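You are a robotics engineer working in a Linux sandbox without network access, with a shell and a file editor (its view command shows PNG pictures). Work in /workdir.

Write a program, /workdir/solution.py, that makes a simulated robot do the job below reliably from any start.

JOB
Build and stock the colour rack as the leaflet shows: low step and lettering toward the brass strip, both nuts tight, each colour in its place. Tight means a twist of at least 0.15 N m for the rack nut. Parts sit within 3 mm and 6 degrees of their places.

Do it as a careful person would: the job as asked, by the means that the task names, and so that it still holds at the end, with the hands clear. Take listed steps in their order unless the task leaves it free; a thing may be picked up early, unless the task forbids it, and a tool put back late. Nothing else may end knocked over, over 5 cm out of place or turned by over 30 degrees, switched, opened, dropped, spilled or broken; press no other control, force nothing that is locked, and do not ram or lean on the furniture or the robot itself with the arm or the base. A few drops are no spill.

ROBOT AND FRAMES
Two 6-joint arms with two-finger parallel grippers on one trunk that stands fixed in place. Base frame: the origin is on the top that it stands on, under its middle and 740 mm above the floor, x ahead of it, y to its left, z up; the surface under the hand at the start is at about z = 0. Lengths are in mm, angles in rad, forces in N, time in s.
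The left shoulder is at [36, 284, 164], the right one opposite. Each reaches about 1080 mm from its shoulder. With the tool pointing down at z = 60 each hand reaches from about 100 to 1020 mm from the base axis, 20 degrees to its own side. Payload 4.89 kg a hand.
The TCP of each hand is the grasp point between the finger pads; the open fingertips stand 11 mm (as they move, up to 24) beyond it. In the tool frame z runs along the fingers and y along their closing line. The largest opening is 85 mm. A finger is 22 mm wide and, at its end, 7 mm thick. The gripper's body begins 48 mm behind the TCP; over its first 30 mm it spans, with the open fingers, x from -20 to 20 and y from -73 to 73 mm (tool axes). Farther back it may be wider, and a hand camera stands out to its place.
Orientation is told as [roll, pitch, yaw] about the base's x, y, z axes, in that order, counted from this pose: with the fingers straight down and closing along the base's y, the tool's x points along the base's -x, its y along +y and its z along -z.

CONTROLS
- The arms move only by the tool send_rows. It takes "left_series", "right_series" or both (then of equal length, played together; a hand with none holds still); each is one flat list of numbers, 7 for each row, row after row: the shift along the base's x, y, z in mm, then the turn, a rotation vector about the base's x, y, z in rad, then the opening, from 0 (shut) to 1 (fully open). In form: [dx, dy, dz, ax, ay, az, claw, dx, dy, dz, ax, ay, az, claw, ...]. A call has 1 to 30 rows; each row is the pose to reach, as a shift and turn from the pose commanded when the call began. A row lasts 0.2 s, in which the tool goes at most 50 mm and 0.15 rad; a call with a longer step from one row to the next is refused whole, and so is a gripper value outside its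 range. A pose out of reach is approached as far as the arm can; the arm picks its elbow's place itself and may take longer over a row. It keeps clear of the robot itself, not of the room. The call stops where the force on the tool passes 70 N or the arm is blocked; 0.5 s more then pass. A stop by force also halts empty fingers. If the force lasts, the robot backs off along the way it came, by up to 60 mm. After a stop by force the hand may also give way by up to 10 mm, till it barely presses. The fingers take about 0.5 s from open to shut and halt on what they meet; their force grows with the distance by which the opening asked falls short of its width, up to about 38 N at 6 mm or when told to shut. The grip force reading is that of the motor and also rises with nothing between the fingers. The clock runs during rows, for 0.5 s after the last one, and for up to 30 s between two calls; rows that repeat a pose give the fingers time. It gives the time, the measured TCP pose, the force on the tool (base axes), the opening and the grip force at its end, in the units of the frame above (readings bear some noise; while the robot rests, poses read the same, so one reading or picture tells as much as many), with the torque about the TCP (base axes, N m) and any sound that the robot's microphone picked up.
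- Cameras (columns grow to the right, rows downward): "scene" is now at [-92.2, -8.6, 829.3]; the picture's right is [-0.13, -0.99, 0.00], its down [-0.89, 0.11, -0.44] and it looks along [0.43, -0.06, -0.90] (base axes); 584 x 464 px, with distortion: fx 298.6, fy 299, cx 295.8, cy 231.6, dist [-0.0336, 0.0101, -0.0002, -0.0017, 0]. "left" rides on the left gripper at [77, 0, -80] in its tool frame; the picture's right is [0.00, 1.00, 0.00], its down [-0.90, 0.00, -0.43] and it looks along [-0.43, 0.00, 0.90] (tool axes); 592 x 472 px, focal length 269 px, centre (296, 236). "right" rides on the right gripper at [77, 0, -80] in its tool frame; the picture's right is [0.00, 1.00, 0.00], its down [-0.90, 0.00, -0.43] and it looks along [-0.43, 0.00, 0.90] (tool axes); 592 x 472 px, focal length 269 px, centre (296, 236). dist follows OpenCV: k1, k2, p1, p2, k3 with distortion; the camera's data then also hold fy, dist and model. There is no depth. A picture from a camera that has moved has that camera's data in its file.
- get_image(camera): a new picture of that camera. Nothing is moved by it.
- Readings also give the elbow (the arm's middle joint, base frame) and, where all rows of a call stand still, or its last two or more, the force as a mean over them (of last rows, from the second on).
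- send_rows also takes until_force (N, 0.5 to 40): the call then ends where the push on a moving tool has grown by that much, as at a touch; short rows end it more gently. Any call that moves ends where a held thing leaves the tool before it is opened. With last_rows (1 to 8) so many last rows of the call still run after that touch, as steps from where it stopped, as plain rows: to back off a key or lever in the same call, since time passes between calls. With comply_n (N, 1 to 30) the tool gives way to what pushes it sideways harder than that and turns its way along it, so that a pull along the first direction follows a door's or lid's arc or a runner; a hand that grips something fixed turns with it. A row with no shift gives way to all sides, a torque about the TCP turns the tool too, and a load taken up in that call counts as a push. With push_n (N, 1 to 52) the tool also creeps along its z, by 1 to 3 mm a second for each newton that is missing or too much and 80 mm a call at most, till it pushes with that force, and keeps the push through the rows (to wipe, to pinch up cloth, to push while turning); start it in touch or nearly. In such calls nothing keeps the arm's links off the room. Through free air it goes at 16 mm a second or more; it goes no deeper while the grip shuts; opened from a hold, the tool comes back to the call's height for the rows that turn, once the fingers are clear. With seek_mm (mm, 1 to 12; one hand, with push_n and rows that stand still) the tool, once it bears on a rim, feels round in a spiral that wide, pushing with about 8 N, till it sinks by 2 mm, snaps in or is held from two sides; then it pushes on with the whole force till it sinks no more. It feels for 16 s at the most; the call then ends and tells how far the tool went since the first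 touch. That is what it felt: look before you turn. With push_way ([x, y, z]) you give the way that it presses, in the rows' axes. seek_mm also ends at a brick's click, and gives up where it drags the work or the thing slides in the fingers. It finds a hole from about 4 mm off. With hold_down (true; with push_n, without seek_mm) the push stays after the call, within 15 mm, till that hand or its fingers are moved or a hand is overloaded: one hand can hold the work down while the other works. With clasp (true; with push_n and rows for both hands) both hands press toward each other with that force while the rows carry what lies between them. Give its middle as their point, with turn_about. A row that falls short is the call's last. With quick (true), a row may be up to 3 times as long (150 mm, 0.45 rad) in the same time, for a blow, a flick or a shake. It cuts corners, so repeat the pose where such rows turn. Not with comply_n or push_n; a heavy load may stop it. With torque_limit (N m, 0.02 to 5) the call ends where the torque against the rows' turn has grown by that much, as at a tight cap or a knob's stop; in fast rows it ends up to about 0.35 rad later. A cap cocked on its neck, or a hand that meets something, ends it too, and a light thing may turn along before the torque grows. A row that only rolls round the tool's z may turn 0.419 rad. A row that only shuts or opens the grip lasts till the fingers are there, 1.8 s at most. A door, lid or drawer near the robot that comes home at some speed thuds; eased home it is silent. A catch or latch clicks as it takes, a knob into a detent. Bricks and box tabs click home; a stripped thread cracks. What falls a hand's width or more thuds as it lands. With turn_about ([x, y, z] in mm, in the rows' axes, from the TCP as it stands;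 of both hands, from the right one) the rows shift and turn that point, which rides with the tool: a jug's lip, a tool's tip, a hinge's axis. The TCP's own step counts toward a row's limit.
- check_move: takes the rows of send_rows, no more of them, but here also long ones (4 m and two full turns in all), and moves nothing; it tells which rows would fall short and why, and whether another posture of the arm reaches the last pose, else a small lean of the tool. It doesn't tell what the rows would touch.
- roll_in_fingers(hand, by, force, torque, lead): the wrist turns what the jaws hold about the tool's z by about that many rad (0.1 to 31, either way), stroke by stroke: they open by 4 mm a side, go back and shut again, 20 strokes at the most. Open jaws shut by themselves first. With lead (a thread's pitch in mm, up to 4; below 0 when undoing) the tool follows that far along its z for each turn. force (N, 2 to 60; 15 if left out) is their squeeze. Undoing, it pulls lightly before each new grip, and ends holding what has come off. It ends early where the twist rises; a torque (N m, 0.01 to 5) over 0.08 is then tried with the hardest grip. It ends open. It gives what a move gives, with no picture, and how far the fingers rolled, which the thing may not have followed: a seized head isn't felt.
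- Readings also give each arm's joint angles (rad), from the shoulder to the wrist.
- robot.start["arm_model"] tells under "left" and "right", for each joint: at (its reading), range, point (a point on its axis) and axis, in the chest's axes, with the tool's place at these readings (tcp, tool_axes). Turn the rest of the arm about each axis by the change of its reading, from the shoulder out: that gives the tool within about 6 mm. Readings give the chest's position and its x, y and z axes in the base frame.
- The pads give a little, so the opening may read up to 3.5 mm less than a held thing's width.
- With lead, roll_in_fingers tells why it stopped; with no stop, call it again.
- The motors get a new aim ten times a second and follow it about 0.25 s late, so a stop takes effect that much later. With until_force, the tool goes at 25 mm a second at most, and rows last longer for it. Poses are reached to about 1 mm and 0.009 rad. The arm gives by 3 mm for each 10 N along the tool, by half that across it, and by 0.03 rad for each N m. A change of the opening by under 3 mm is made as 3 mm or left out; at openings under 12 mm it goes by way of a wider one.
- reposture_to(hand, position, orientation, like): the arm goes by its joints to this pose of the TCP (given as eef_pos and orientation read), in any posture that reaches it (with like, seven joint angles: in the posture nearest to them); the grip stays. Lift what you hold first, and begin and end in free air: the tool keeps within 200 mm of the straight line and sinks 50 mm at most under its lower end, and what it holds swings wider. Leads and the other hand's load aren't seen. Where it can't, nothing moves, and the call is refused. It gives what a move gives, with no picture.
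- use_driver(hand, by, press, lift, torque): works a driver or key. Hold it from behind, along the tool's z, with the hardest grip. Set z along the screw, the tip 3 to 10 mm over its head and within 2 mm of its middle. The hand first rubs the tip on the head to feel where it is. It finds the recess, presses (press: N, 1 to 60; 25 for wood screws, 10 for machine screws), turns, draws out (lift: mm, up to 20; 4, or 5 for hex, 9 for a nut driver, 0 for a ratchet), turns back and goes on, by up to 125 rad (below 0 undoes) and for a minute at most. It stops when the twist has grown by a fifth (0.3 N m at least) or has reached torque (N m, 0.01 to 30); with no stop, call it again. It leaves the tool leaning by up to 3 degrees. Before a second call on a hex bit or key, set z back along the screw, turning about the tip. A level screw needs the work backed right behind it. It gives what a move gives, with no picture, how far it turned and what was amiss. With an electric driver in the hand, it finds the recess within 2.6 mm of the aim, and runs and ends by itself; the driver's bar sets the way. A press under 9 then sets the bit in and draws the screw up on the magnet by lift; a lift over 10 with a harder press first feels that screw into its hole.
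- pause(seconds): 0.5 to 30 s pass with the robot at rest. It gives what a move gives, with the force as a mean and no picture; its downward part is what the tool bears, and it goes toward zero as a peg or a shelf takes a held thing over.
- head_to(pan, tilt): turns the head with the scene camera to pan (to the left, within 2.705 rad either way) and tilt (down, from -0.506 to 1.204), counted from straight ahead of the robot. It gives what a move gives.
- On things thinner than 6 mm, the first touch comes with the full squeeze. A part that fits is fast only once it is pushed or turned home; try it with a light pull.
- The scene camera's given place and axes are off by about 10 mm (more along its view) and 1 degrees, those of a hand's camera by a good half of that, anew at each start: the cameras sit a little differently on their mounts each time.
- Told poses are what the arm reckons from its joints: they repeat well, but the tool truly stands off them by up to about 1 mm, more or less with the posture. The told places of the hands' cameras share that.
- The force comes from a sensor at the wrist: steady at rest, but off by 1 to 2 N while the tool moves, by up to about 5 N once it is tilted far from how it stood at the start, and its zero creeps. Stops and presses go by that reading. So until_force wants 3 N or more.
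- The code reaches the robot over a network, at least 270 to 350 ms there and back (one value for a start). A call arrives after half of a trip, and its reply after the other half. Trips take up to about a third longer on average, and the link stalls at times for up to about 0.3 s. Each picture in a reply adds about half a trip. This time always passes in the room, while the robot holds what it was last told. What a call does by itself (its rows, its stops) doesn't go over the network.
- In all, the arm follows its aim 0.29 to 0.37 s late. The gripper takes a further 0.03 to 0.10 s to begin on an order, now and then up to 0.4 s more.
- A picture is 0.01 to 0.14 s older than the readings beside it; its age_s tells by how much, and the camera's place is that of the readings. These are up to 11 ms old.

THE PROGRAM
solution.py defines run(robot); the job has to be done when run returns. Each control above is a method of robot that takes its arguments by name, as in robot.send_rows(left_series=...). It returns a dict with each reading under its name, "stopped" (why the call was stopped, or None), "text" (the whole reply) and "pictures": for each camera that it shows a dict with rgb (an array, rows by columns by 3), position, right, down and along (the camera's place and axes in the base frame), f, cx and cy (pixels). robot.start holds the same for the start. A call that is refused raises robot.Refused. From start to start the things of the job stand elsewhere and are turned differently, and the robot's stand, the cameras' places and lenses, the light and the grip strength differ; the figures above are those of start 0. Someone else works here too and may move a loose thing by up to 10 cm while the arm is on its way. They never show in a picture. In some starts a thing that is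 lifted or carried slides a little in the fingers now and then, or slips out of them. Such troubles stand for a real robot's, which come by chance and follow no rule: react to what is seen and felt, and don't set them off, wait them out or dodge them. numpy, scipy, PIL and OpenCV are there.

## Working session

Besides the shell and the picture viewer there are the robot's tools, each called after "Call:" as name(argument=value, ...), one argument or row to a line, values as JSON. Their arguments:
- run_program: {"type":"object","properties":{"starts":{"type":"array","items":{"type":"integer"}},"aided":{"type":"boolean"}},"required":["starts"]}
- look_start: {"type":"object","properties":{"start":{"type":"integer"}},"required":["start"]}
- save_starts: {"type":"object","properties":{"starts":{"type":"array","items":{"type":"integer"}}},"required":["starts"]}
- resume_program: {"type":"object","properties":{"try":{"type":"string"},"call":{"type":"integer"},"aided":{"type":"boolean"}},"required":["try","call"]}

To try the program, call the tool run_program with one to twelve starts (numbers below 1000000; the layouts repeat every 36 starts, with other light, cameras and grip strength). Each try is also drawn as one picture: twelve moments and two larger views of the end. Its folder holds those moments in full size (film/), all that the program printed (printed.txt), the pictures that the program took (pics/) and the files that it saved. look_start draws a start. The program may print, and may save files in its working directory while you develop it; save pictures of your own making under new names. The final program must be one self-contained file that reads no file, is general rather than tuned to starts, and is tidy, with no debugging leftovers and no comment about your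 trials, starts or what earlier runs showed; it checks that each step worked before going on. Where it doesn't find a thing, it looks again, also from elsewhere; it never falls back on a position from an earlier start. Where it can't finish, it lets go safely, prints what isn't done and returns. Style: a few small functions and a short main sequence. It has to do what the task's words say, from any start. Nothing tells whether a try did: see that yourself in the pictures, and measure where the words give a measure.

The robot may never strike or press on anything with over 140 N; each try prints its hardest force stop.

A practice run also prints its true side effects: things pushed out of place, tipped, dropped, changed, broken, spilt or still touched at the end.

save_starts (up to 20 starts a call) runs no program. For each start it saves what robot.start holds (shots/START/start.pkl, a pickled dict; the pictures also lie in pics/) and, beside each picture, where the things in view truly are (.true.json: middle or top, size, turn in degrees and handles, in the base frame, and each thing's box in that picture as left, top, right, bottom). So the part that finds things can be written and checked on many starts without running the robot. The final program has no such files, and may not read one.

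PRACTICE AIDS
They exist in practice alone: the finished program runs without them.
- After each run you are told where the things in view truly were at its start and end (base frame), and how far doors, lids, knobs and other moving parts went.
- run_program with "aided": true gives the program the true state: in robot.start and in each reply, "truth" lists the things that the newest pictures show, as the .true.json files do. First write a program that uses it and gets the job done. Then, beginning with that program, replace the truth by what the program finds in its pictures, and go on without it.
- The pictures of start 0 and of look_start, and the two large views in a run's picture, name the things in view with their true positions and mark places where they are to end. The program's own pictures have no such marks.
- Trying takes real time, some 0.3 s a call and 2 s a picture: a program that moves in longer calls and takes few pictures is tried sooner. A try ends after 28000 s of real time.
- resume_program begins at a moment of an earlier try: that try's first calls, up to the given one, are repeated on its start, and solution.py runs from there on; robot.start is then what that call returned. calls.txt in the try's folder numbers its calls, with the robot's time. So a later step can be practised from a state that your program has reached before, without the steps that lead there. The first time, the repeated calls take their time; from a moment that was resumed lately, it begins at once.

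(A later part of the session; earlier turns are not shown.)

```bash
cd /workdir && cat src/40_world.py src/50_arm.py
```

```text
# ---------------------------------------------------------------- what stands where

TABLE, TABLE_SPAN = frame(300, -150), (350, 690)
HANGING = [frame(320, 0, 290, pitch=QUARTER, yaw=yaw) for yaw in (-QUARTER, QUARTER)]   # a shelf between the arms


def face_forward(views, pose):
    """The board's pose with the lettering on its -y face, as the view that sees a face best tells it."""
    def squareness(view):
        eye = apply(inv(pose), view.camera[:3, 3]) - (0, 0, 114)
        return view.shows(apply(pose, [(0, 0, 114)])) * abs(eye[1]) / (eye @ eye)

    view = max(views, key=squareness)
    side = np.sign(apply(inv(pose), view.camera[:3, 3])[1])
    strips = (apply(pose, skin([((-90, 90), (2 * side, 2 * side), zs)], 2.)) for zs in ((109, 119), (75, 85)))
    band, plain = (sample(view.cue('light'), view.project(strip)[None]) for strip in strips)
    lettered = np.nanpercentile(band, 85) > 1.4 * np.nanpercentile(plain, 85)
    return pose if lettered == (side < 0) else pose @ frame(yaw=np.pi)


def seam(view, pose, top):
    """How clearly a view shows a dark line round a container where its lid would end."""
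    x, y, _ = apply(inv(pose), view.camera[:3, 3])
    angles, heights = np.meshgrid(np.arctan2(y, x) + np.linspace(-.7, .7, 21), top - np.arange(4.5, 12.5, .25))
    spots = apply(pose, np.stack([15 * np.cos(angles), 15 * np.sin(angles), heights], -1))
    shade = np.log(sample(view.cue('light'), view.project(spots)) + .05)
    dips = np.minimum(shade[:-10], shade[10:]) - shade[5:-5]
    return np.median(np.nan_to_num(dips), 1).max() * (np.hypot(x, y) > 30)


def lid_up(views, part):
    """A container's pose with its z toward the lid. One that stands is taken to be upright unless it clearly is
    not."""
    turned = part.pose @ frame(z=part.kind.top, pitch=np.pi)
    here, there = (sum(seam(view, pose, part.kind.top) for view in views) for pose in (part.pose, turned))
    return turned if there - here > .03 * part.pose[2, 2] else part.pose


@dataclass(eq=False)
class Part:
    kind: Kind
    place: np.ndarray = None    # its pose in the finished rack
    supports: Sequence = ()     # the parts that it then rests on
    pose: np.ndarray = None     # where it was last seen
    home: np.ndarray = None     # where it last stood on the table or in its stand
    installed: bool = False
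    knocked: bool = False       # whether it has moved by itself and needs a closer look
    attempts: int = 0           # how often a hand has come for it
    tried: list = field(default_factory=list)   # the grasps on it that have been taken or found out of reach

    @property
    def middle(self):
        return apply(self.pose, self.kind.middle)

    @property
    def points(self):
        return apply(self.pose, self.kind.points)

    @property
    def standing(self):
        return tilt(self.pose) < .1 and abs(self.pose[2, 3] - self.kind.rest) < 2

    def seen_in(self, views):
        """The four nearest of the views that have the part in their picture."""
        middle = self.middle[None]
        return sorted((view for view in views if view.shows(middle)), key=lambda view: view.distance(middle))[:4]

    def meets(self, other):
        """Whether the core of the part lies in another."""
        return clearance(other.kind.boxes, other.pose, self.middle + .4 * (self.points - self.middle)) < .5

    def note(self, pose):
        self.pose = pose
        if self.standing:
            self.home = pose

    def swap(self, other):
        """Change roles with a loose part of the same kind."""
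        self.pose, other.pose = other.pose, self.pose
        self.home, other.home = other.home, self.home
        self.tried, other.tried = other.tried, self.tried

    def settle(self):
        """Make the pose lie exactly flat, and on a floor, where it nearly does."""
        middle, axes, size = self.middle, self.pose[:3, :3], self.kind.size
        if self.kind.round:
            axes = axes @ frame(yaw=np.arctan2(axes[2, 1], axes[2, 0]))[:3, :3]
        k = abs(axes[2]).argmax()
        if np.delete(abs(axes[2]) * size, k).sum() < min(6, size.max() / 6):
            axes = Rotation.from_rotvec(np.cross(axes[:, k] * np.sign(axes[2, k]), UP)).as_matrix() @ axes
            floors = self.kind.rest + self.kind.middle[2], *np.add(FLOORS, size[k] / 2)
            middle[2] = next((z for z in floors if abs(z - middle[2]) < 2.5), middle[2])
        self.pose = posed(axes, middle) @ frame(*-self.kind.middle)


class World:
    """The parts, in the leaflet's order, and the fixed things round them."""

    def __init__(self):
        self.plinth = Part(PLINTH, np.eye(4), installed=True)
        self.sides = [Part(SIDE, frame(4, y, 2), [self.plinth]) for y in (SIDE_Y, -SIDE_Y)]
        self.shelves = [Part(SHELF, frame(x, 0, z, yaw=np.pi / 2), self.sides) for x, z in STEPS]
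        self.nuts = [Part(NUT, frame(STEPS[2][0], side.place[1, 3], 105), [side]) for side in self.sides]
        self.board = Part(BOARD, frame(74.6, 0, 75, yaw=-np.pi / 2), self.sides)
        self.stock = []
        self.backdrop = np.zeros((0, 3))
        self.spots = []     # places on the table from which parts have been taken

    @property
    def parts(self):
        return self.sides + self.shelves + self.nuts + [self.board] + self.stock

    @property
    def known(self):
        return [part for part in [self.plinth] + self.parts if part.pose is not None]

    @property
    def rack(self):
        return [part for part in self.known if part.installed]

    def obstacles(self, but=None):
        parts = [part.points for part in self.known if part is not but]
        stands = [apply(part.home, part.kind.stand_points) for part in self.parts if part.home is not None]
        return np.vstack([self.backdrop] + parts + stands)

    def target(self, part):
        """The pose in which a part sits on its supports as they now stand."""
        nominal = self.plinth.pose @ part.place
        contacts = np.array([part.place[:3, 3]] * len(part.supports))
        if len(contacts) == 2:
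            contacts[:, 1] = SIDE_Y, -SIDE_Y
        shifts = np.array([apply(inv(self.plinth.pose) @ support.pose @ inv(support.place), point) - point
                           for support, point in zip(part.supports, contacts)])
        turn = (shifts[-1, 0] - shifts[0, 0]) / (2 * SIDE_Y)
        return frame(*self.plinth.pose[:3, :2] @ shifts.mean(0)[:2]) @ nominal @ frame(yaw=turn)

    def sits(self, part, loose=0.):
        """Whether a part is in its place, or at most `loose` above it."""
        error = inv(self.target(part)) @ part.pose
        x, y, z = apply(error, part.kind.middle) - part.kind.middle
        turn = min(abs(wrap(heading(error) - same)) for same in part.kind.symmetry) * (not part.kind.round)
        return np.linalg.norm((x, y, z - np.clip(z, 0, loose))) < 3 and max(tilt(error), turn) < .1

    @property
    def splay(self):
        """How much farther apart the sides' studs stand than the notches of the board."""
        return gap(*map(self.target, self.nuts)) - 2 * SIDE_Y

    def free(self, part, poses):
        """Those of some poses at which a part would have room."""
        points = self.obstacles(but=part)
        return [pose for pose in poses if clearance(part.kind.boxes, pose, points) > 20]

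    def shape(self, parts, about):
        """The edges of several parts in one frame, without those that other parts hide."""
        poses = {part: inv(about) @ part.pose for part in parts}
        screens = [(part, part.pose, part.kind.boxes) for part in self.known] + [
            (None, part.home, part.kind.stand) for part in self.parts if part.home is not None]
        screens = [(part, inv(pose) @ about, boxes) for part, pose, boxes in screens if gap(pose, about) < 350]

        def edges(eye):
            groups = []
            for part in parts:
                own = moved_edges(part.kind.shape(apply(inv(poses[part]), eye)), poses[part])
                points = np.vstack([group[1] for group in own])
                hidden = np.zeros(len(points), bool)
                for other, into, boxes in screens:
                    for box in boxes if other is not part else ():
                        hidden |= hidden_by(box, apply(into, eye), apply(into, points))
                shown = np.split(~hidden, np.cumsum([len(group[1]) for group in own]))
                groups += [only(group, keep) for group, keep in zip(own, shown) if keep.any()]
            return groups
        return edges

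    def fit(self, views, parts, slack, about=None, reaches=(6, 3, 2)):
        """Move parts as one until their edges match the pictures. Gives the share of edges that then agree."""
        about = parts[0].pose if about is None else about
        shape = self.shape(parts, about)
        fitted = refine(views, shape, about, slack, reaches)
        for part in parts:
            part.pose = fitted @ inv(about) @ part.pose
        return agreement(views, shape, fitted)

    def fit_rack(self, views, least, guess=None):
        """Fit the rack as it stands so far, if that share of its edges then agrees. Gives whether it did."""
        before = self.plinth.pose
        shape = self.shape([part for part in self.rack if not part.kind.round], before)
        fitted = refine(views, shape, before if guess is None else guess, (3, 3, 1, 0, 0, .02))
        if agreement(views, shape, fitted) < least:
            return False
        for part in self.rack:
            part.pose = fitted @ inv(before) @ part.pose
        return True

    def find_rack(self, views):
        """Fit the rack where it was, or else search round there. Gives whether it was found."""
        if self.fit_rack(views, .5):
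            return True
        guesses = Map(views, self.plinth.pose, (130, 130)).search(PLINTH.probes, PLINTH.turns, 3)
        return any(self.fit_rack(views, .6, guess) for guess, _ in guesses)

    def fit_level(self, views, part, reaches=(6, 3, 2)):
        """Fit a loose part whose height and attitude are known."""
        turn = 0 if part.kind.round and tilt(part.pose) < .1 else .1
        return self.fit(views, [part], (5, 5, 0, 0, 0, turn), frame(*part.middle), reaches)

    def fit_loose(self, views, part, reaches=(8, 4, 2)):
        """Fit a loose part that may stand or lie in any way."""
        if part.standing:
            slack = (5, 5, 0, .03 * (part.kind is BOARD), 0, .1 * (not part.kind.round))
            return self.fit(views, [part], slack, reaches=(5, 2))
        slack = (5, 5, 5, .2, .2, .2 * (not part.kind.round))
        self.fit(views, [part], slack, part.pose @ frame(*part.kind.middle), reaches)
        part.settle()
        return self.fit_level(views, part, (2,))

    def fit_twins(self, views, part):
        """Fit a loose part as it is thought to lie and in each way that looks nearly the same, and keep the best."""
        found = []
        for part.pose in [part.pose] + [part.pose @ twin for twin in part.kind.twins]:
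            found.append((self.fit_loose(views, part, (6, 3, 2)), part.pose))
        part.note(max(found, key=lambda item: item[0])[1])

    def fit_held(self, views, part, hand):
        """Fit a part between the fingers: near where it was gripped and, failing that, as if it had slid."""
        gripped = inv(hand) @ part.pose
        slack = (1, .3, 1, 0, 0, 0) if part.kind.round else (3, .3 * (part.kind is SHELF), 3, 0, .03, 0)
        found = [(self.fit(views, [part], slack, hand, (4, 2) if part.kind.round else (10, 5, 2, 2)), part.pose)]
        doubt = .3 if part.kind.round else .15
        for x, z, pitch in product((-5, 0, 5), (0, -6, -12), (-.15, 0, .15)) if found[0][0] < .6 else ():
            part.pose = hand @ frame(x, 0, z, pitch=pitch) @ gripped
            found.append((self.fit(views, [part], (4, 0, 4, 0, .1, 0), hand, (8, 4, 2)) - doubt, part.pose))
        agree, part.pose = max(found, key=lambda item: item[0])
        return agree

    def find(self, views, part, around=TABLE, span=TABLE_SPAN, least=.05, fallen=False):
        """Search pictures for a part, anywhere but where the others are. Gives whether it was found."""
        kind, last, found = part.kind, (part.pose, part.home), []
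        others = [other for other in self.known if other not in (part, self.plinth, *part.supports)]
        chart, guesses = Map(views, frame(*around[:2, 3], kind.rest), span, 4.), []
        for turns in np.array_split(kind.turns, 2 if kind is SIDE else 1):
            guesses += chart.search(kind.probes, turns, 8)
        for probes, rolls in ((kind.probes, kind.rolls), (kind.underside, (np.pi,))) if fallen else ():
            guesses += Scatter(views, kind, probes, rolls).search(around, span) if probes else []
        for pose, score in guesses + [(self.target(part), .4)] * fallen:
            part.home = last[1]
            part.note(pose)
            if score > .1 and (near := part.seen_in(views)) and not any(map(part.meets, others)):
                agree = self.fit_loose(near, part)
                if (part.standing or agree > .55) and not any(map(part.meets, others)):
                    found.append((score * agree, part.pose))
        score, pose = max(found, key=lambda item: item[0], default=(0, None))
        part.pose, part.home = last
        if score > least:
            part.note(face_forward(views, pose) if kind is BOARD else pose)
        return score > least

    def review(self, views, but=None):
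        """Look again for the loose parts and the stock that the views should show and do not."""
        for part in (part for part in self.known if part is not but and (part in self.stock or not part.installed)):
            last, near = part.pose, [view for view in part.seen_in(views) if view.distance(part.middle) < 520]
            agree = self.fit_level(near, part, (3, 2)) if len(near) > 1 else 1
            part.pose = last
            if agree < .45 and self.find(views, part, frame(*part.middle), (140, 140), .12, fallen=True):
                part.installed = part.installed and self.sits(part)
                part.knocked = not part.installed

    def read_leaflet(self, views):
        """Find the leaflet behind the plinth and read from its plan which colour goes where."""
        probes = [('ink', DISCS.reshape(-1, 3), DISCS.reshape(-1, 3) + (0, way * 9.55, 0)) for way in (-1, 1)]
        (leaflet, _), = Map(views, self.plinth.pose @ frame(160), (70, 150), 2.).search(probes, np.arange(-.3, .31, .1))
        leaflet = refine(views, plan_edges, leaflet, (3, 3, 0, 0, 0, .1), (4, 2))
        if agreement(views, plan_edges, leaflet) < .85:
            return False
        self.backdrop = apply(leaflet, skin(BACKDROP, 14.))
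        for shelf, kinds, discs in reversed(list(zip(self.shelves, ROWS, DISCS))):
            spots = apply(leaflet, discs[:, None] + apply(LEAN, ring(4.2, 0, 12)))
            rgb = np.nanmedian(np.hstack([sample(view.rgb, view.project(spots)) for view in views]), 1)
            fits = np.array([likeness(rgb[None], colour)[0] for colour in kinds])
            for kind, column in zip(kinds.values(), linear_sum_assignment(-fits)[1]):
                self.stock.append(Part(kind, shelf.place @ frame(POCKETS[column], 0, 5, yaw=-np.pi / 2), [shelf]))
        return True


# ---------------------------------------------------------------- moving

WRIST_HEIGHT, WRIST_OFFSET, SHOULDER_HEIGHT, UPPER_ARM, FOREARM = 242., 134., 163., 425., 392.
MAST = skin([((-45, 48), (-45, 45), (0, 90)), ((-110, 88), (-35, 35), (80, 135)), ((-110, 25), (-25, 25), (135, 700))],
            10.)
FOOT = np.vstack([ring(76, z, 36) for z in range(0, 240, 15)])
TUBE = np.vstack([ring(1, z) for z in np.linspace(0, 1, 30)] + [ring(radius, 1) for radius in (.2, .45, .7)])
SHOULDER = apply(frame(z=SHOULDER_HEIGHT, roll=-QUARTER), TUBE * (63, 63, 205))


class Arm:
    """One arm with its hand and camera. `pose` is where the hand is, `aim` where it was last told to be."""

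    def __init__(self, robot, name):
        self.robot, self.name, self.side = robot, name, 1 if name == 'left' else -1
        self.base = np.add(robot.start['arm_model'][name]['point'][0], robot.start['chest position'])[:2]
        self.mount_error, self.frame_error, self.bias = np.eye(4), np.eye(4), np.zeros(3)
        self.reply, self.claw = robot.start, 1.
        self.aim = self.pose
        self.load = self.hold = None    # the part that it holds, and how
        self.grip = self.source = None  # that part's pose in the hand's frame, and where it was taken from
        self.trail = []                 # the poses of its ways through free air
        self.wrist_boxes = [((-45, 45), sorted((-40 * self.side, 170 * self.side)), (-42, 200))]
        self.wrist_points = skin(self.wrist_boxes, 15.)

    @property
    def pose(self):
        position = self.reply[self.name + '_eef_pos'] + self.bias
        return self.frame_error @ frame(*position, *self.reply[self.name + '_orientation'])

    @property
    def opening(self):
        return self.reply[self.name + '_opening']

    @property
    def gripping(self):
        """Whether the fingers stand as far apart as their hold needs."""
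        return -min(4, .6 * self.hold.width) < self.opening - self.hold.width < 3

    @property
    def parking(self):
        return self.from_polar(self.side * 2.5, 380, 560, 0, 0, self.side * 2.)

    @property
    def parked(self):
        return gap(self.aim, self.parking) < 20

    def shift_frame(self, shift):
        self.frame_error, self.aim = shift @ self.frame_error, shift @ self.aim

    def look(self):
        view = View(self.robot.get_image(camera=self.name)['pictures'][self.name], self)
        offset = view.hand[:3, 3] - self.pose[:3, 3]
        self.bias += inv(self.frame_error)[:3, :3] @ offset
        self.aim = frame(*offset) @ self.aim
        return view

    def series(self, poses):
        rows, turn = [], np.zeros(3)
        for pose in poses:
            short = Rotation.from_matrix(pose[:3, :3] @ self.aim[:3, :3].T).as_rotvec()
            turn = min((short, short - 2 * np.pi * unit(short)), key=lambda way: np.linalg.norm(way - turn))
            rows += [*(pose[:3, 3] - self.aim[:3, 3]), *turn, self.claw]
        return {self.name + '_series': [float(value) for value in rows]}

    def can(self, *legs):
        """Whether the arm gets through these lists of poses without meeting the robot."""
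        poses = [pose for leg in legs for pose in leg[::-(len(leg) * len(legs) // 28 + 1)][::-1]]
        try:
            return 'every row is in reach' in self.robot.check_move(**self.series(poses))['text']
        except self.robot.Refused:
            return False

    def send(self, poses, **options):
        """Run through closely spaced poses. Gives the reason if the robot stopped early."""
        for first in range(0, len(poses), 30):
            part = poses[first:first + 30]
            try:
                self.reply = self.robot.send_rows(**self.series(part), **options)
            except self.robot.Refused as refusal:
                raise Trouble(f'a move was refused: {refusal}')
            error = coords(inv(part[-1]) @ self.pose)
            on_course = abs(error[:3]).max() < 1.5 and abs(error[3:]).max() < .015 and not self.reply['stopped']
            self.aim = part[-1] @ frame(*error / 2) if on_course else self.pose
            if self.reply['stopped']:
                return self.reply['stopped']

    def follow(self, poses, **options):
        """Run through poses in free air."""
        stopped = self.send(poses + poses[-1:], **options)
        if stopped or np.linalg.norm(self.pose[:3, 3] - poses[-1][:3, 3]) > 5:
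            raise Trouble(f'the {self.name} hand did not arrive: {stopped or "out of reach"}')

    def go(self, goal, stride=42., **options):
        self.follow(line(self.aim, goal, stride), **options)

    def press(self, depth):
        """Aim that much deeper than where the hand is held up."""
        goal = raised(self.aim, -depth)
        if not self.send([goal] * 2):
            self.aim = goal

    def set_opening(self, width):
        self.claw = float(np.clip(width / 85, 0, 1))
        self.press(0)

    def roll(self, angle, torque, lead):
        """Screw down what stands between the fingers. Gives whether it took the torque."""
        self.reply = self.robot.roll_in_fingers(hand=self.name, by=angle, force=60, torque=float(torque), lead=lead)
        self.aim = self.pose
        return 'torque asked for' in (self.reply['stopped'] or '')

    def polar(self, pose):
        """The wrist's bearing, distance and height from the arm's foot, then the hand's roll, pitch and yaw, the
        yaw counted so that it lies within the last joint's range."""
        x, y, z = apply(pose, (0, 0, WRIST_HEIGHT)) - np.r_[self.base, 0]
        bearing, distance, (roll, pitch, yaw) = np.arctan2(y, x), np.hypot(x, y), coords(pose)[3:]
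        facing = self.facing(bearing, distance)
        return np.array([bearing, distance, z, roll, pitch, facing + wrap(yaw - facing)])

    def facing(self, bearing, distance):
        """The way that the shoulder turns the arm."""
        return bearing + self.side * np.arcsin(min(1, WRIST_OFFSET / distance))

    def from_polar(self, bearing, distance, z, roll, pitch, yaw):
        x, y = self.base + distance * np.array([np.cos(bearing), np.sin(bearing)])
        return frame(x, y, z, roll, pitch, yaw) @ frame(z=-WRIST_HEIGHT)

    def wrist(self, pose):
        """A level frame at the forearm's end while the hand is at a pose."""
        facing = frame(yaw=self.facing(*self.polar(pose)[:2]))
        return frame(*apply(pose, WRIST_HEIGHT * UP) + 100 * unit(np.cross(pose[:3, 2], facing[:3, 1]))) @ facing

    def links(self, pose):
        """Points on the shoulder and upper arm, and on the forearm and wrist, while the hand is at a pose."""
        wrist = self.wrist(pose)
        turret = frame(*self.base, yaw=heading(wrist))
        out, _, up = apply(inv(turret), wrist[:3, 3]) - (0, 0, SHOULDER_HEIGHT)
        reach = np.clip(np.hypot(out, up), UPPER_ARM - FOREARM + 1, UPPER_ARM + FOREARM - 1)
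        lean = np.arctan2(out, up) - np.arccos((UPPER_ARM ** 2 + reach ** 2 - FOREARM ** 2) / (2 * UPPER_ARM * reach))
        upper = turret @ frame(0, -138 * self.side, SHOULDER_HEIGHT, pitch=lean)
        bend = np.arccos((reach ** 2 - UPPER_ARM ** 2 - FOREARM ** 2) / (2 * UPPER_ARM * FOREARM))
        lower = upper @ frame(0, 131 * self.side, UPPER_ARM, pitch=bend)
        return (np.vstack([apply(turret, SHOULDER * (1, -self.side, 1)), apply(upper, TUBE * (58, 58, UPPER_ARM))]),
                np.vstack([apply(lower, TUBE * (48, 48, FOREARM)), apply(wrist, self.wrist_points)]))

    def strain(self, pose):
        """How awkward a pose is for the arm, from 0 (easy) on; over 1 it is out of reach."""
        bearing, distance, *_, yaw = self.polar(pose)
        _, y, z = self.wrist(pose)[:3, 3]
        return max(0, (330 - distance) / 125, (distance - 720) / 180, abs(yaw - self.facing(bearing, distance)) - 2,
                   (170 - z) / 75, -self.side * y / 600)

    def arc(self, start, goal, stride=42.):
        """Poses from one to another, nearly straight but keeping away from the arm's own foot."""
        a, b = self.polar(start), self.polar(goal)
        ends = [end[1] * np.exp(1j * end[0]) for end in (a, b)]
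        for count in range(int(max(abs(b[YAW] - a[YAW]) / .14, gap(start, goal) / stride)) + 1, 300):
            steps = np.linspace(a, b, count + 1)
            steps[:, 1] = np.maximum(abs(np.linspace(*ends, count + 1)), min(a[1], b[1], 380))
            poses = [self.from_polar(*step) for step in steps]
            if all(np.linalg.norm(q[:3, 3] - p[:3, 3]) <= stride and np.trace(p[:3, :3].T @ q[:3, :3]) > 2.982
                   for p, q in zip(poses, poses[1:])):
                return poses[1:]

    def detours(self, start, goal):
        """Ways between two poses: the direct one first, then some that turn the hand farther from the foot."""
        yield self.arc(start, goal)
        a, b = self.polar(start), self.polar(goal)
        for distance in (450, 560):
            stops = [start] + [self.from_polar(end[0], distance, *end[2:]) for end in (a, b) if end[1] < distance]
            if len(stops) > 1:
                yield [pose for p, q in zip(stops, stops[1:] + [goal]) for pose in self.arc(p, q)]


def sight(target, yaw, tilt, distance):
    """The hand's pose from which its camera sees a point in the free part of its picture, along a ray that
    heads toward yaw and is tilted from the vertical."""
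    ray = frame(*target, pitch=-tilt, yaw=yaw)
    return ray @ frame(z=distance, pitch=.16) @ frame(*-MOUNT[:3, 3])
```

```bash
cd /workdir && sed -n 1,290p src/60_job.py
```

```text
# ---------------------------------------------------------------- the job

SURVEY = [((170, -320), -2.2, .45), ((150, 100), -1.57, .15), ((500, 330), 0, .3), ((320, 540), 0, 0)]
CALIBRATION = [(0, 1.3, .25, 320), (50, 0, .1, 260), (0, 0, .65, 260), (-50, 0, .1, 260), (0, -1.3, .25, 320)]
SPREAD, RELEASE = 11., 7.   # how much wider than a part the fingers open to take it and to let it go
THREAD = .8                 # the nuts' pitch
TIGHT, NIP = .16, .3        # the least torque in N m that a nut must take, and the most that it is given
SPIRAL = [.175 * turn * np.array([np.cos(turn), np.sin(turn)]) for turn in np.sqrt(np.linspace(30, 290, 20))]


def overlap(part, hand, opening):
    """How far a hand must draw back for its fingertips to clear a part."""
    x, _, z = apply(inv(hand), part.points).T
    return max(0, z[abs(x) < 17].max(initial=-25) + tip_depth(opening))


class Job:
    def __init__(self, robot):
        self.robot, self.world = robot, World()
        self.arms = [Arm(robot, name) for name in ('right', 'left')]

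    # -- getting about

    def other(self, arm):
        return self.arms[arm is self.arms[0]]

    def room(self, arm, poses, opening, part=None, grip=None):
        """The least room round a hand and its wrist at these poses, and round the part if it is carried."""
        things, other, hand = self.world.obstacles(but=part), self.other(arm), hand_boxes(opening)
        feet = np.vstack([FOOT + (*arm.base, 0), FOOT + (*other.base, 0)])
        points, idle = np.vstack([things, MAST]), other.links(other.aim)
        rooms = []
        for pose in poses:
            upper, lower = arm.links(pose)
            rooms += [clearance(hand, pose, np.vstack([points, upper])), clearance(hand, pose, feet) - 12,
                      clearance(arm.wrist_boxes, arm.wrist(pose), things)]
            if grip is not None:
                near = np.vstack([points, feet, upper, lower, *idle])
                rooms += [clearance(part.kind.boxes, pose @ grip, near), lowest(part.kind.boxes, pose @ grip)]
        return min(rooms)

    def route(self, arm, goal, floor=0.):
        """The lowest level way to a pose that keeps clear of everything, else a climbing one, or None."""
        def room(poses):
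            return self.room(arm, poses, arm.opening, arm.load, arm.grip)

        start, top, tries = arm.aim, max(arm.aim[2, 3], goal[2, 3], floor), 0
        for height in np.r_[top:460:30, top - 30:start[2, 3]:-40]:
            a, b = raised(start, height - start[2, 3]), raised(goal, max(height, top) - goal[2, 3])
            up, down, needed = line(start, a), line(b, goal), min(18, room([a, b]) - 1)
            if needed < 3 or room(up + down) <= 0:
                continue
            for way in (way for way in arm.detours(a, b) if room(way) >= needed):
                if arm.can(up, way, down):
                    return up + way + down
                tries += 1
            if tries > 5:
                break

    @staticmethod
    def take(arm, way):
        start = arm.aim
        arm.follow(way)
        arm.trail += [start] + way

    def travel(self, arm, goal):
        """Go to a pose; where no way leads on from here, first back up the way that the hand came."""
        for _ in range(6):
            if way := self.route(arm, goal):
                return self.take(arm, way)
            stops = [arm.aim] + arm.trail[:-4:-1]
            back = sum(map(line, stops, stops[1:]), [])
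            if not back or self.room(arm, back, arm.opening, arm.load, arm.grip) < 3:
                break
            del arm.trail[-3:]
            arm.follow(back)
        raise Trouble(f'the {arm.name} hand has no free way')

    def park(self, *arms):
        for arm in arms:
            if not arm.parked and not arm.load:
                self.travel(arm, arm.parking)

    def look_from(self, arm, poses, floor=0.):
        """Views from those of the poses that the arm can get to."""
        for pose in poses:
            way = self.room(arm, [pose], arm.opening, arm.load, arm.grip) > 15 and self.route(arm, pose, floor)
            if way:
                self.take(arm, way)
                yield arm.look()

    def look_round(self, spot, distances, slant, count):
        """So many views of a spot from different sides, by the hand that gets there best."""
        views = []
        for arm in sorted(self.arms, key=lambda arm: abs(np.linalg.norm(spot[:2] - arm.base) - 480)):
            self.park(self.other(arm))
            arm.claw, ahead = 1., np.arctan2(*(spot[:2] - arm.base)[::-1])
            for turn in 0, 1.4, -1.4, 2.5, -2.5:
                poses = [sight(spot, ahead + turn, slant, distance) for distance in distances]
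                view = next(self.look_from(arm, [pose for pose in poses if arm.strain(pose) < 1]), None)
                views += [view.hide_hand()] if view else []
                if len(views) == count:
                    return views
        return views

    # -- finding things

    def overlook(self, arm, shift=0.):
        """Views of the arm's half of the table."""
        self.park(self.other(arm))
        arm.claw = 1.
        poses = [sight((x + shift, y * arm.side, 0), yaw * arm.side + shift / 100, slant, 430)
                 for (x, y), yaw, slant in SURVEY]
        return [view.hide_hand() for view in self.look_from(arm, poses, 300)]

    def find_plinth(self, arm):
        for view in self.look_from(arm, [sight((400, y, 0), 0, .2, 430) for y in (-80, -330, 170)], 300):
            pose = spot_plinth(view, frame(400, view.camera[1, 3]), (280, 400), .5)
            if agreement([view], plinth_edges, pose) > .6:
                return level(pose)
        raise Trouble('the plinth was not found')

    def calibrate(self, arm):
        """Fit the arm's camera, and the arm itself, to the plinth. Gives the views taken."""
        plinth = self.world.plinth
        for _ in range(2):
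            seen = self.find_plinth(arm)
            poses = [sight(apply(seen, (0, y * arm.side, 18)), heading(seen) + yaw * arm.side, slant, distance)
                     for y, yaw, slant, distance in CALIBRATION]
            views = list(self.look_from(arm, poses[:1], 300)) + list(self.look_from(arm, poses[1:]))
            seen = calibrate(arm, views, seen)
            if len(views) > 2 and agreement(views, plinth_edges, seen) > .6:
                if plinth.pose is not None and gap(plinth.pose, seen) < 6:
                    arm.shift_frame(level(plinth.pose) @ inv(level(seen)))
                plinth.pose = arm.frame_error @ seen
                return [view.hide_hand() for view in views]
        raise Trouble(f'the {arm.name} camera could not be calibrated')

    def read_leaflet(self, arm):
        rack, views = self.world.plinth.pose, []
        poses = [sight(apply(rack, (150, y, 40)), heading(rack), .75, 280) for y in (-10, 60, -90, 140)]
        for view in self.look_from(arm, poses):
            views.append(view.hide_hand())
            if len(views) > 1 and self.world.read_leaflet(views):
                return views
        raise Trouble('the leaflet could not be read')

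    def survey(self):
        views = []
        for arm in self.arms:
            self.park(self.other(arm))
            views += self.calibrate(arm)
            if not self.world.stock:
                views += self.read_leaflet(arm)
            views += self.overlook(arm)
        for part in sorted(self.world.parts, key=lambda part: part.kind is NUT):
            self.world.find(views, part)

    def search(self, part):
        """Look for a part round its last place, then all over the table, then so from other viewpoints."""
        world, views = self.world, []
        if part.pose is not None:
            spot = frame(*part.middle[:2], 20)
            views = self.look_round(spot[:3, 3], (340, 400), .4, 3)
            world.review(views, but=part)
            if views and world.find(views, part, spot, (190, 190), .12, fallen=True):
                return True
        for shift in 0, 60, -60:
            for arm in self.arms:
                views += self.overlook(arm, shift)
            if world.find(views, part) or world.find(views, part, fallen=True):
                return True
            views = []

    def look_for(self, part):
        """Find a part again, and see from close by how it stands or lies."""
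        if not self.search(part):
            part.pose = None
            raise Trouble('it was not found')
        if part.kind.round or not part.standing:
            nearest, slant = 130 + part.kind.size.max() / 2, .3 + .4 * abs(part.pose[2, 2])
            views = self.look_round(part.middle, (nearest, nearest + 50, nearest + 110), slant, 3)
            if len(views) > 1:
                self.world.fit_twins(views, part)
            if part.kind.lidded:
                part.pose = lid_up(views, part)
        self.park(*self.arms)

    # -- taking a part

    def effort(self, arm, part, hand, hold, spread):
        """What it costs to hold a part with the hand at a pose: infinite where the hand does not get there."""
        other = self.other(arm)
        taken = other.load and np.linalg.norm(hand[:3, 3] - other.aim[:3, 3]) < 50
        if tilt(hand) > .97 or abs(hand[2, 1]) > .5 or arm.strain(hand) > 1 or taken:
            return np.inf
        room = self.room(arm, [withdrawn(hand, back) for back in (1.2, 25, 70)], hold.width + spread, part)
        if room < 1.5 or lowest(hand_boxes(hold.width), hand) < .4:
            return np.inf
        cramped = self.room(arm, [raised(hand, 70), raised(hand, 140)], hold.width, part, inv(hold.pose)) < 6
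        again = any(np.allclose(hand[:3, :3], old[:3, :3], atol=.3) and gap(hand, old) < 9 for old in part.tried)
        return arm.strain(hand) + 3 * tilt(hand) + 3 / room + 2 * (cramped + again)

    def stances(self, arm, part, poses, hold, spread, squareness=.15):
        """Those of a part's poses, turned about its axis, at which it can be so held, each after its cost and the
        cheapest first."""
        found = []
        for pose in (pose @ frame(yaw=turn) for pose, turn in product(poses, part.kind.symmetry)):
            twist = abs(wrap(heading(pose @ hold.pose) - heading(self.world.plinth.pose)))
            found.append((self.effort(arm, part, pose @ hold.pose, hold, spread) + squareness * twist, pose))
        return sorted((stance for stance in found if stance[0] < np.inf), key=lambda stance: stance[0])

    def readiness(self, part, pose):
        """What it would cost to take a part that lies at a pose with a hold that can set it upright."""
        holds = [hold for hold in part.kind.holds if tilt(hold.pose) < 1]
        return min((cost for arm, hold in product(self.arms, holds)
                    for cost, _ in self.stances(arm, part, [pose], hold, SPREAD)), default=np.inf)

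    def destinations(self, part):
        """Holds and poses to take a part to, the most useful first: its place; upright where something stood
        before; lying there, ready to be set upright; hanging in the air for the other hand."""
        world, kind = self.world, part.kind
        yield [hold for hold in kind.holds if kind is not NUT or tilt(hold.pose) < .1], [world.target(part)]
        spots = [spot for spot in world.spots if not kind.stand]
        yield kind.holds, world.free(part, [spot for spot in spots if gap(spot, part.pose) > 30 * part.standing])
        if kind.round and not part.standing:
            lying = [spot @ frame(z=kind.size[0] / 2, pitch=-QUARTER, yaw=yaw) @ frame(*-kind.middle)
                     for spot in spots if gap(spot, part.pose) > 40 for yaw in ALL_ROUND[::2]]
            lying = sorted(world.free(part, lying), key=lambda pose: self.readiness(part, pose))
            yield from ((kind.holds, lying[first:first + 12]) for first in range(0, len(lying), 12))
        if kind is SHELF and tilt(part.pose) > 2:
            yield kind.holds, world.free(part, HANGING)

    def options(self, part, holds, goals):
        """The ways to bring a part to one of some poses: cost, arm, which of the like parts, hold, and its poses as
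        it is taken and as it is placed. Of like parts, a fallen one comes first, then those that crowd the rack."""
        world = self.world
        alike = [loose for loose in world.known if loose.kind is part.kind and not loose.installed]
        free = [arm for arm in self.arms if not arm.load]
        for arm, hold, loose in product(free, holds, alike if part.standing else [part]):
            takings = self.stances(arm, loose, [loose.pose], hold, SPREAD)[:5]
            placings = takings and self.stances(arm, loose, goals, hold, RELEASE, 1 if part.kind.round else .15)[:2]
            extra = hold.cost + .4 * arm.parked + (part.kind is SHELF) * gap(loose.pose, world.plinth.pose) / 25
            for (taking, start), (placing, goal) in product(takings, placings):
                yield extra + taking + placing, arm, loose, hold, start, goal

    def approach(self, arm, part, grasp, end):
        """A way to above a grasp from which the hand gets down to it, with some to spare, and on to an end."""
        over = withdrawn(grasp, overlap(part, grasp, 10) + 80)
        near = [frame(*shift) @ grasp for shift in ring(4, -3, 4)] + [over]
        self.park(self.other(arm))
        way = self.route(arm, over)
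        if way and any(arm.can(way, near, carry, [end]) for carry in arm.detours(over, raised(end, 120))):
            return way

    def plan(self, part):
        """Bring a hand over the part in the best way that is in reach. Gives the arm and where the part can go."""
        for destination in self.destinations(part):
            options = sorted(self.options(part, *destination), key=lambda option: option[0])
            for _, arm, loose, hold, start, goal in options[:60]:
                loose.tried.append(start @ hold.pose)
                if way := self.approach(arm, loose, start @ hold.pose, goal @ hold.pose):
                    part.swap(loose)
                    part.pose, part.attempts = start, part.attempts + 1
                    arm.hold, arm.claw = hold, (hold.width + SPREAD) / 85
                    self.take(arm, way)
                    return arm, goal
        raise Trouble('it is out of reach')

    def home_in(self, arm, part, reaches, slack=8.):
        """Correct a loose part's pose from close by."""
        expected, middle, views = part.pose, part.middle, [arm.look().hide_hand()]
        if self.other(arm).load:
            agree = self.world.fit(views, [part], (5, 5, 5, .02, .06, .02), reaches=reaches)
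        else:
            agree = self.world.fit_level(views, part, reaches)
        if agree < .4 / part.attempts ** .5 or np.linalg.norm(part.middle - middle) > slack:
            part.pose = expected
            raise Trouble('it is not where it was seen')
        part.note(part.pose)

    def pick(self, arm, part):
        """Come down on a part and grip it."""
        hold = arm.hold
        clear = overlap(part, part.pose @ hold.pose, hold.width)
        self.home_in(arm, part, (9, 4, 2))
        arm.go(withdrawn(part.pose @ hold.pose, clear + 10))
        self.home_in(arm, part, (4, 2))
        arm.go(withdrawn(part.pose @ hold.pose, clear + 4))
        arm.go(part.pose @ hold.pose, 5., until_force=6)
```

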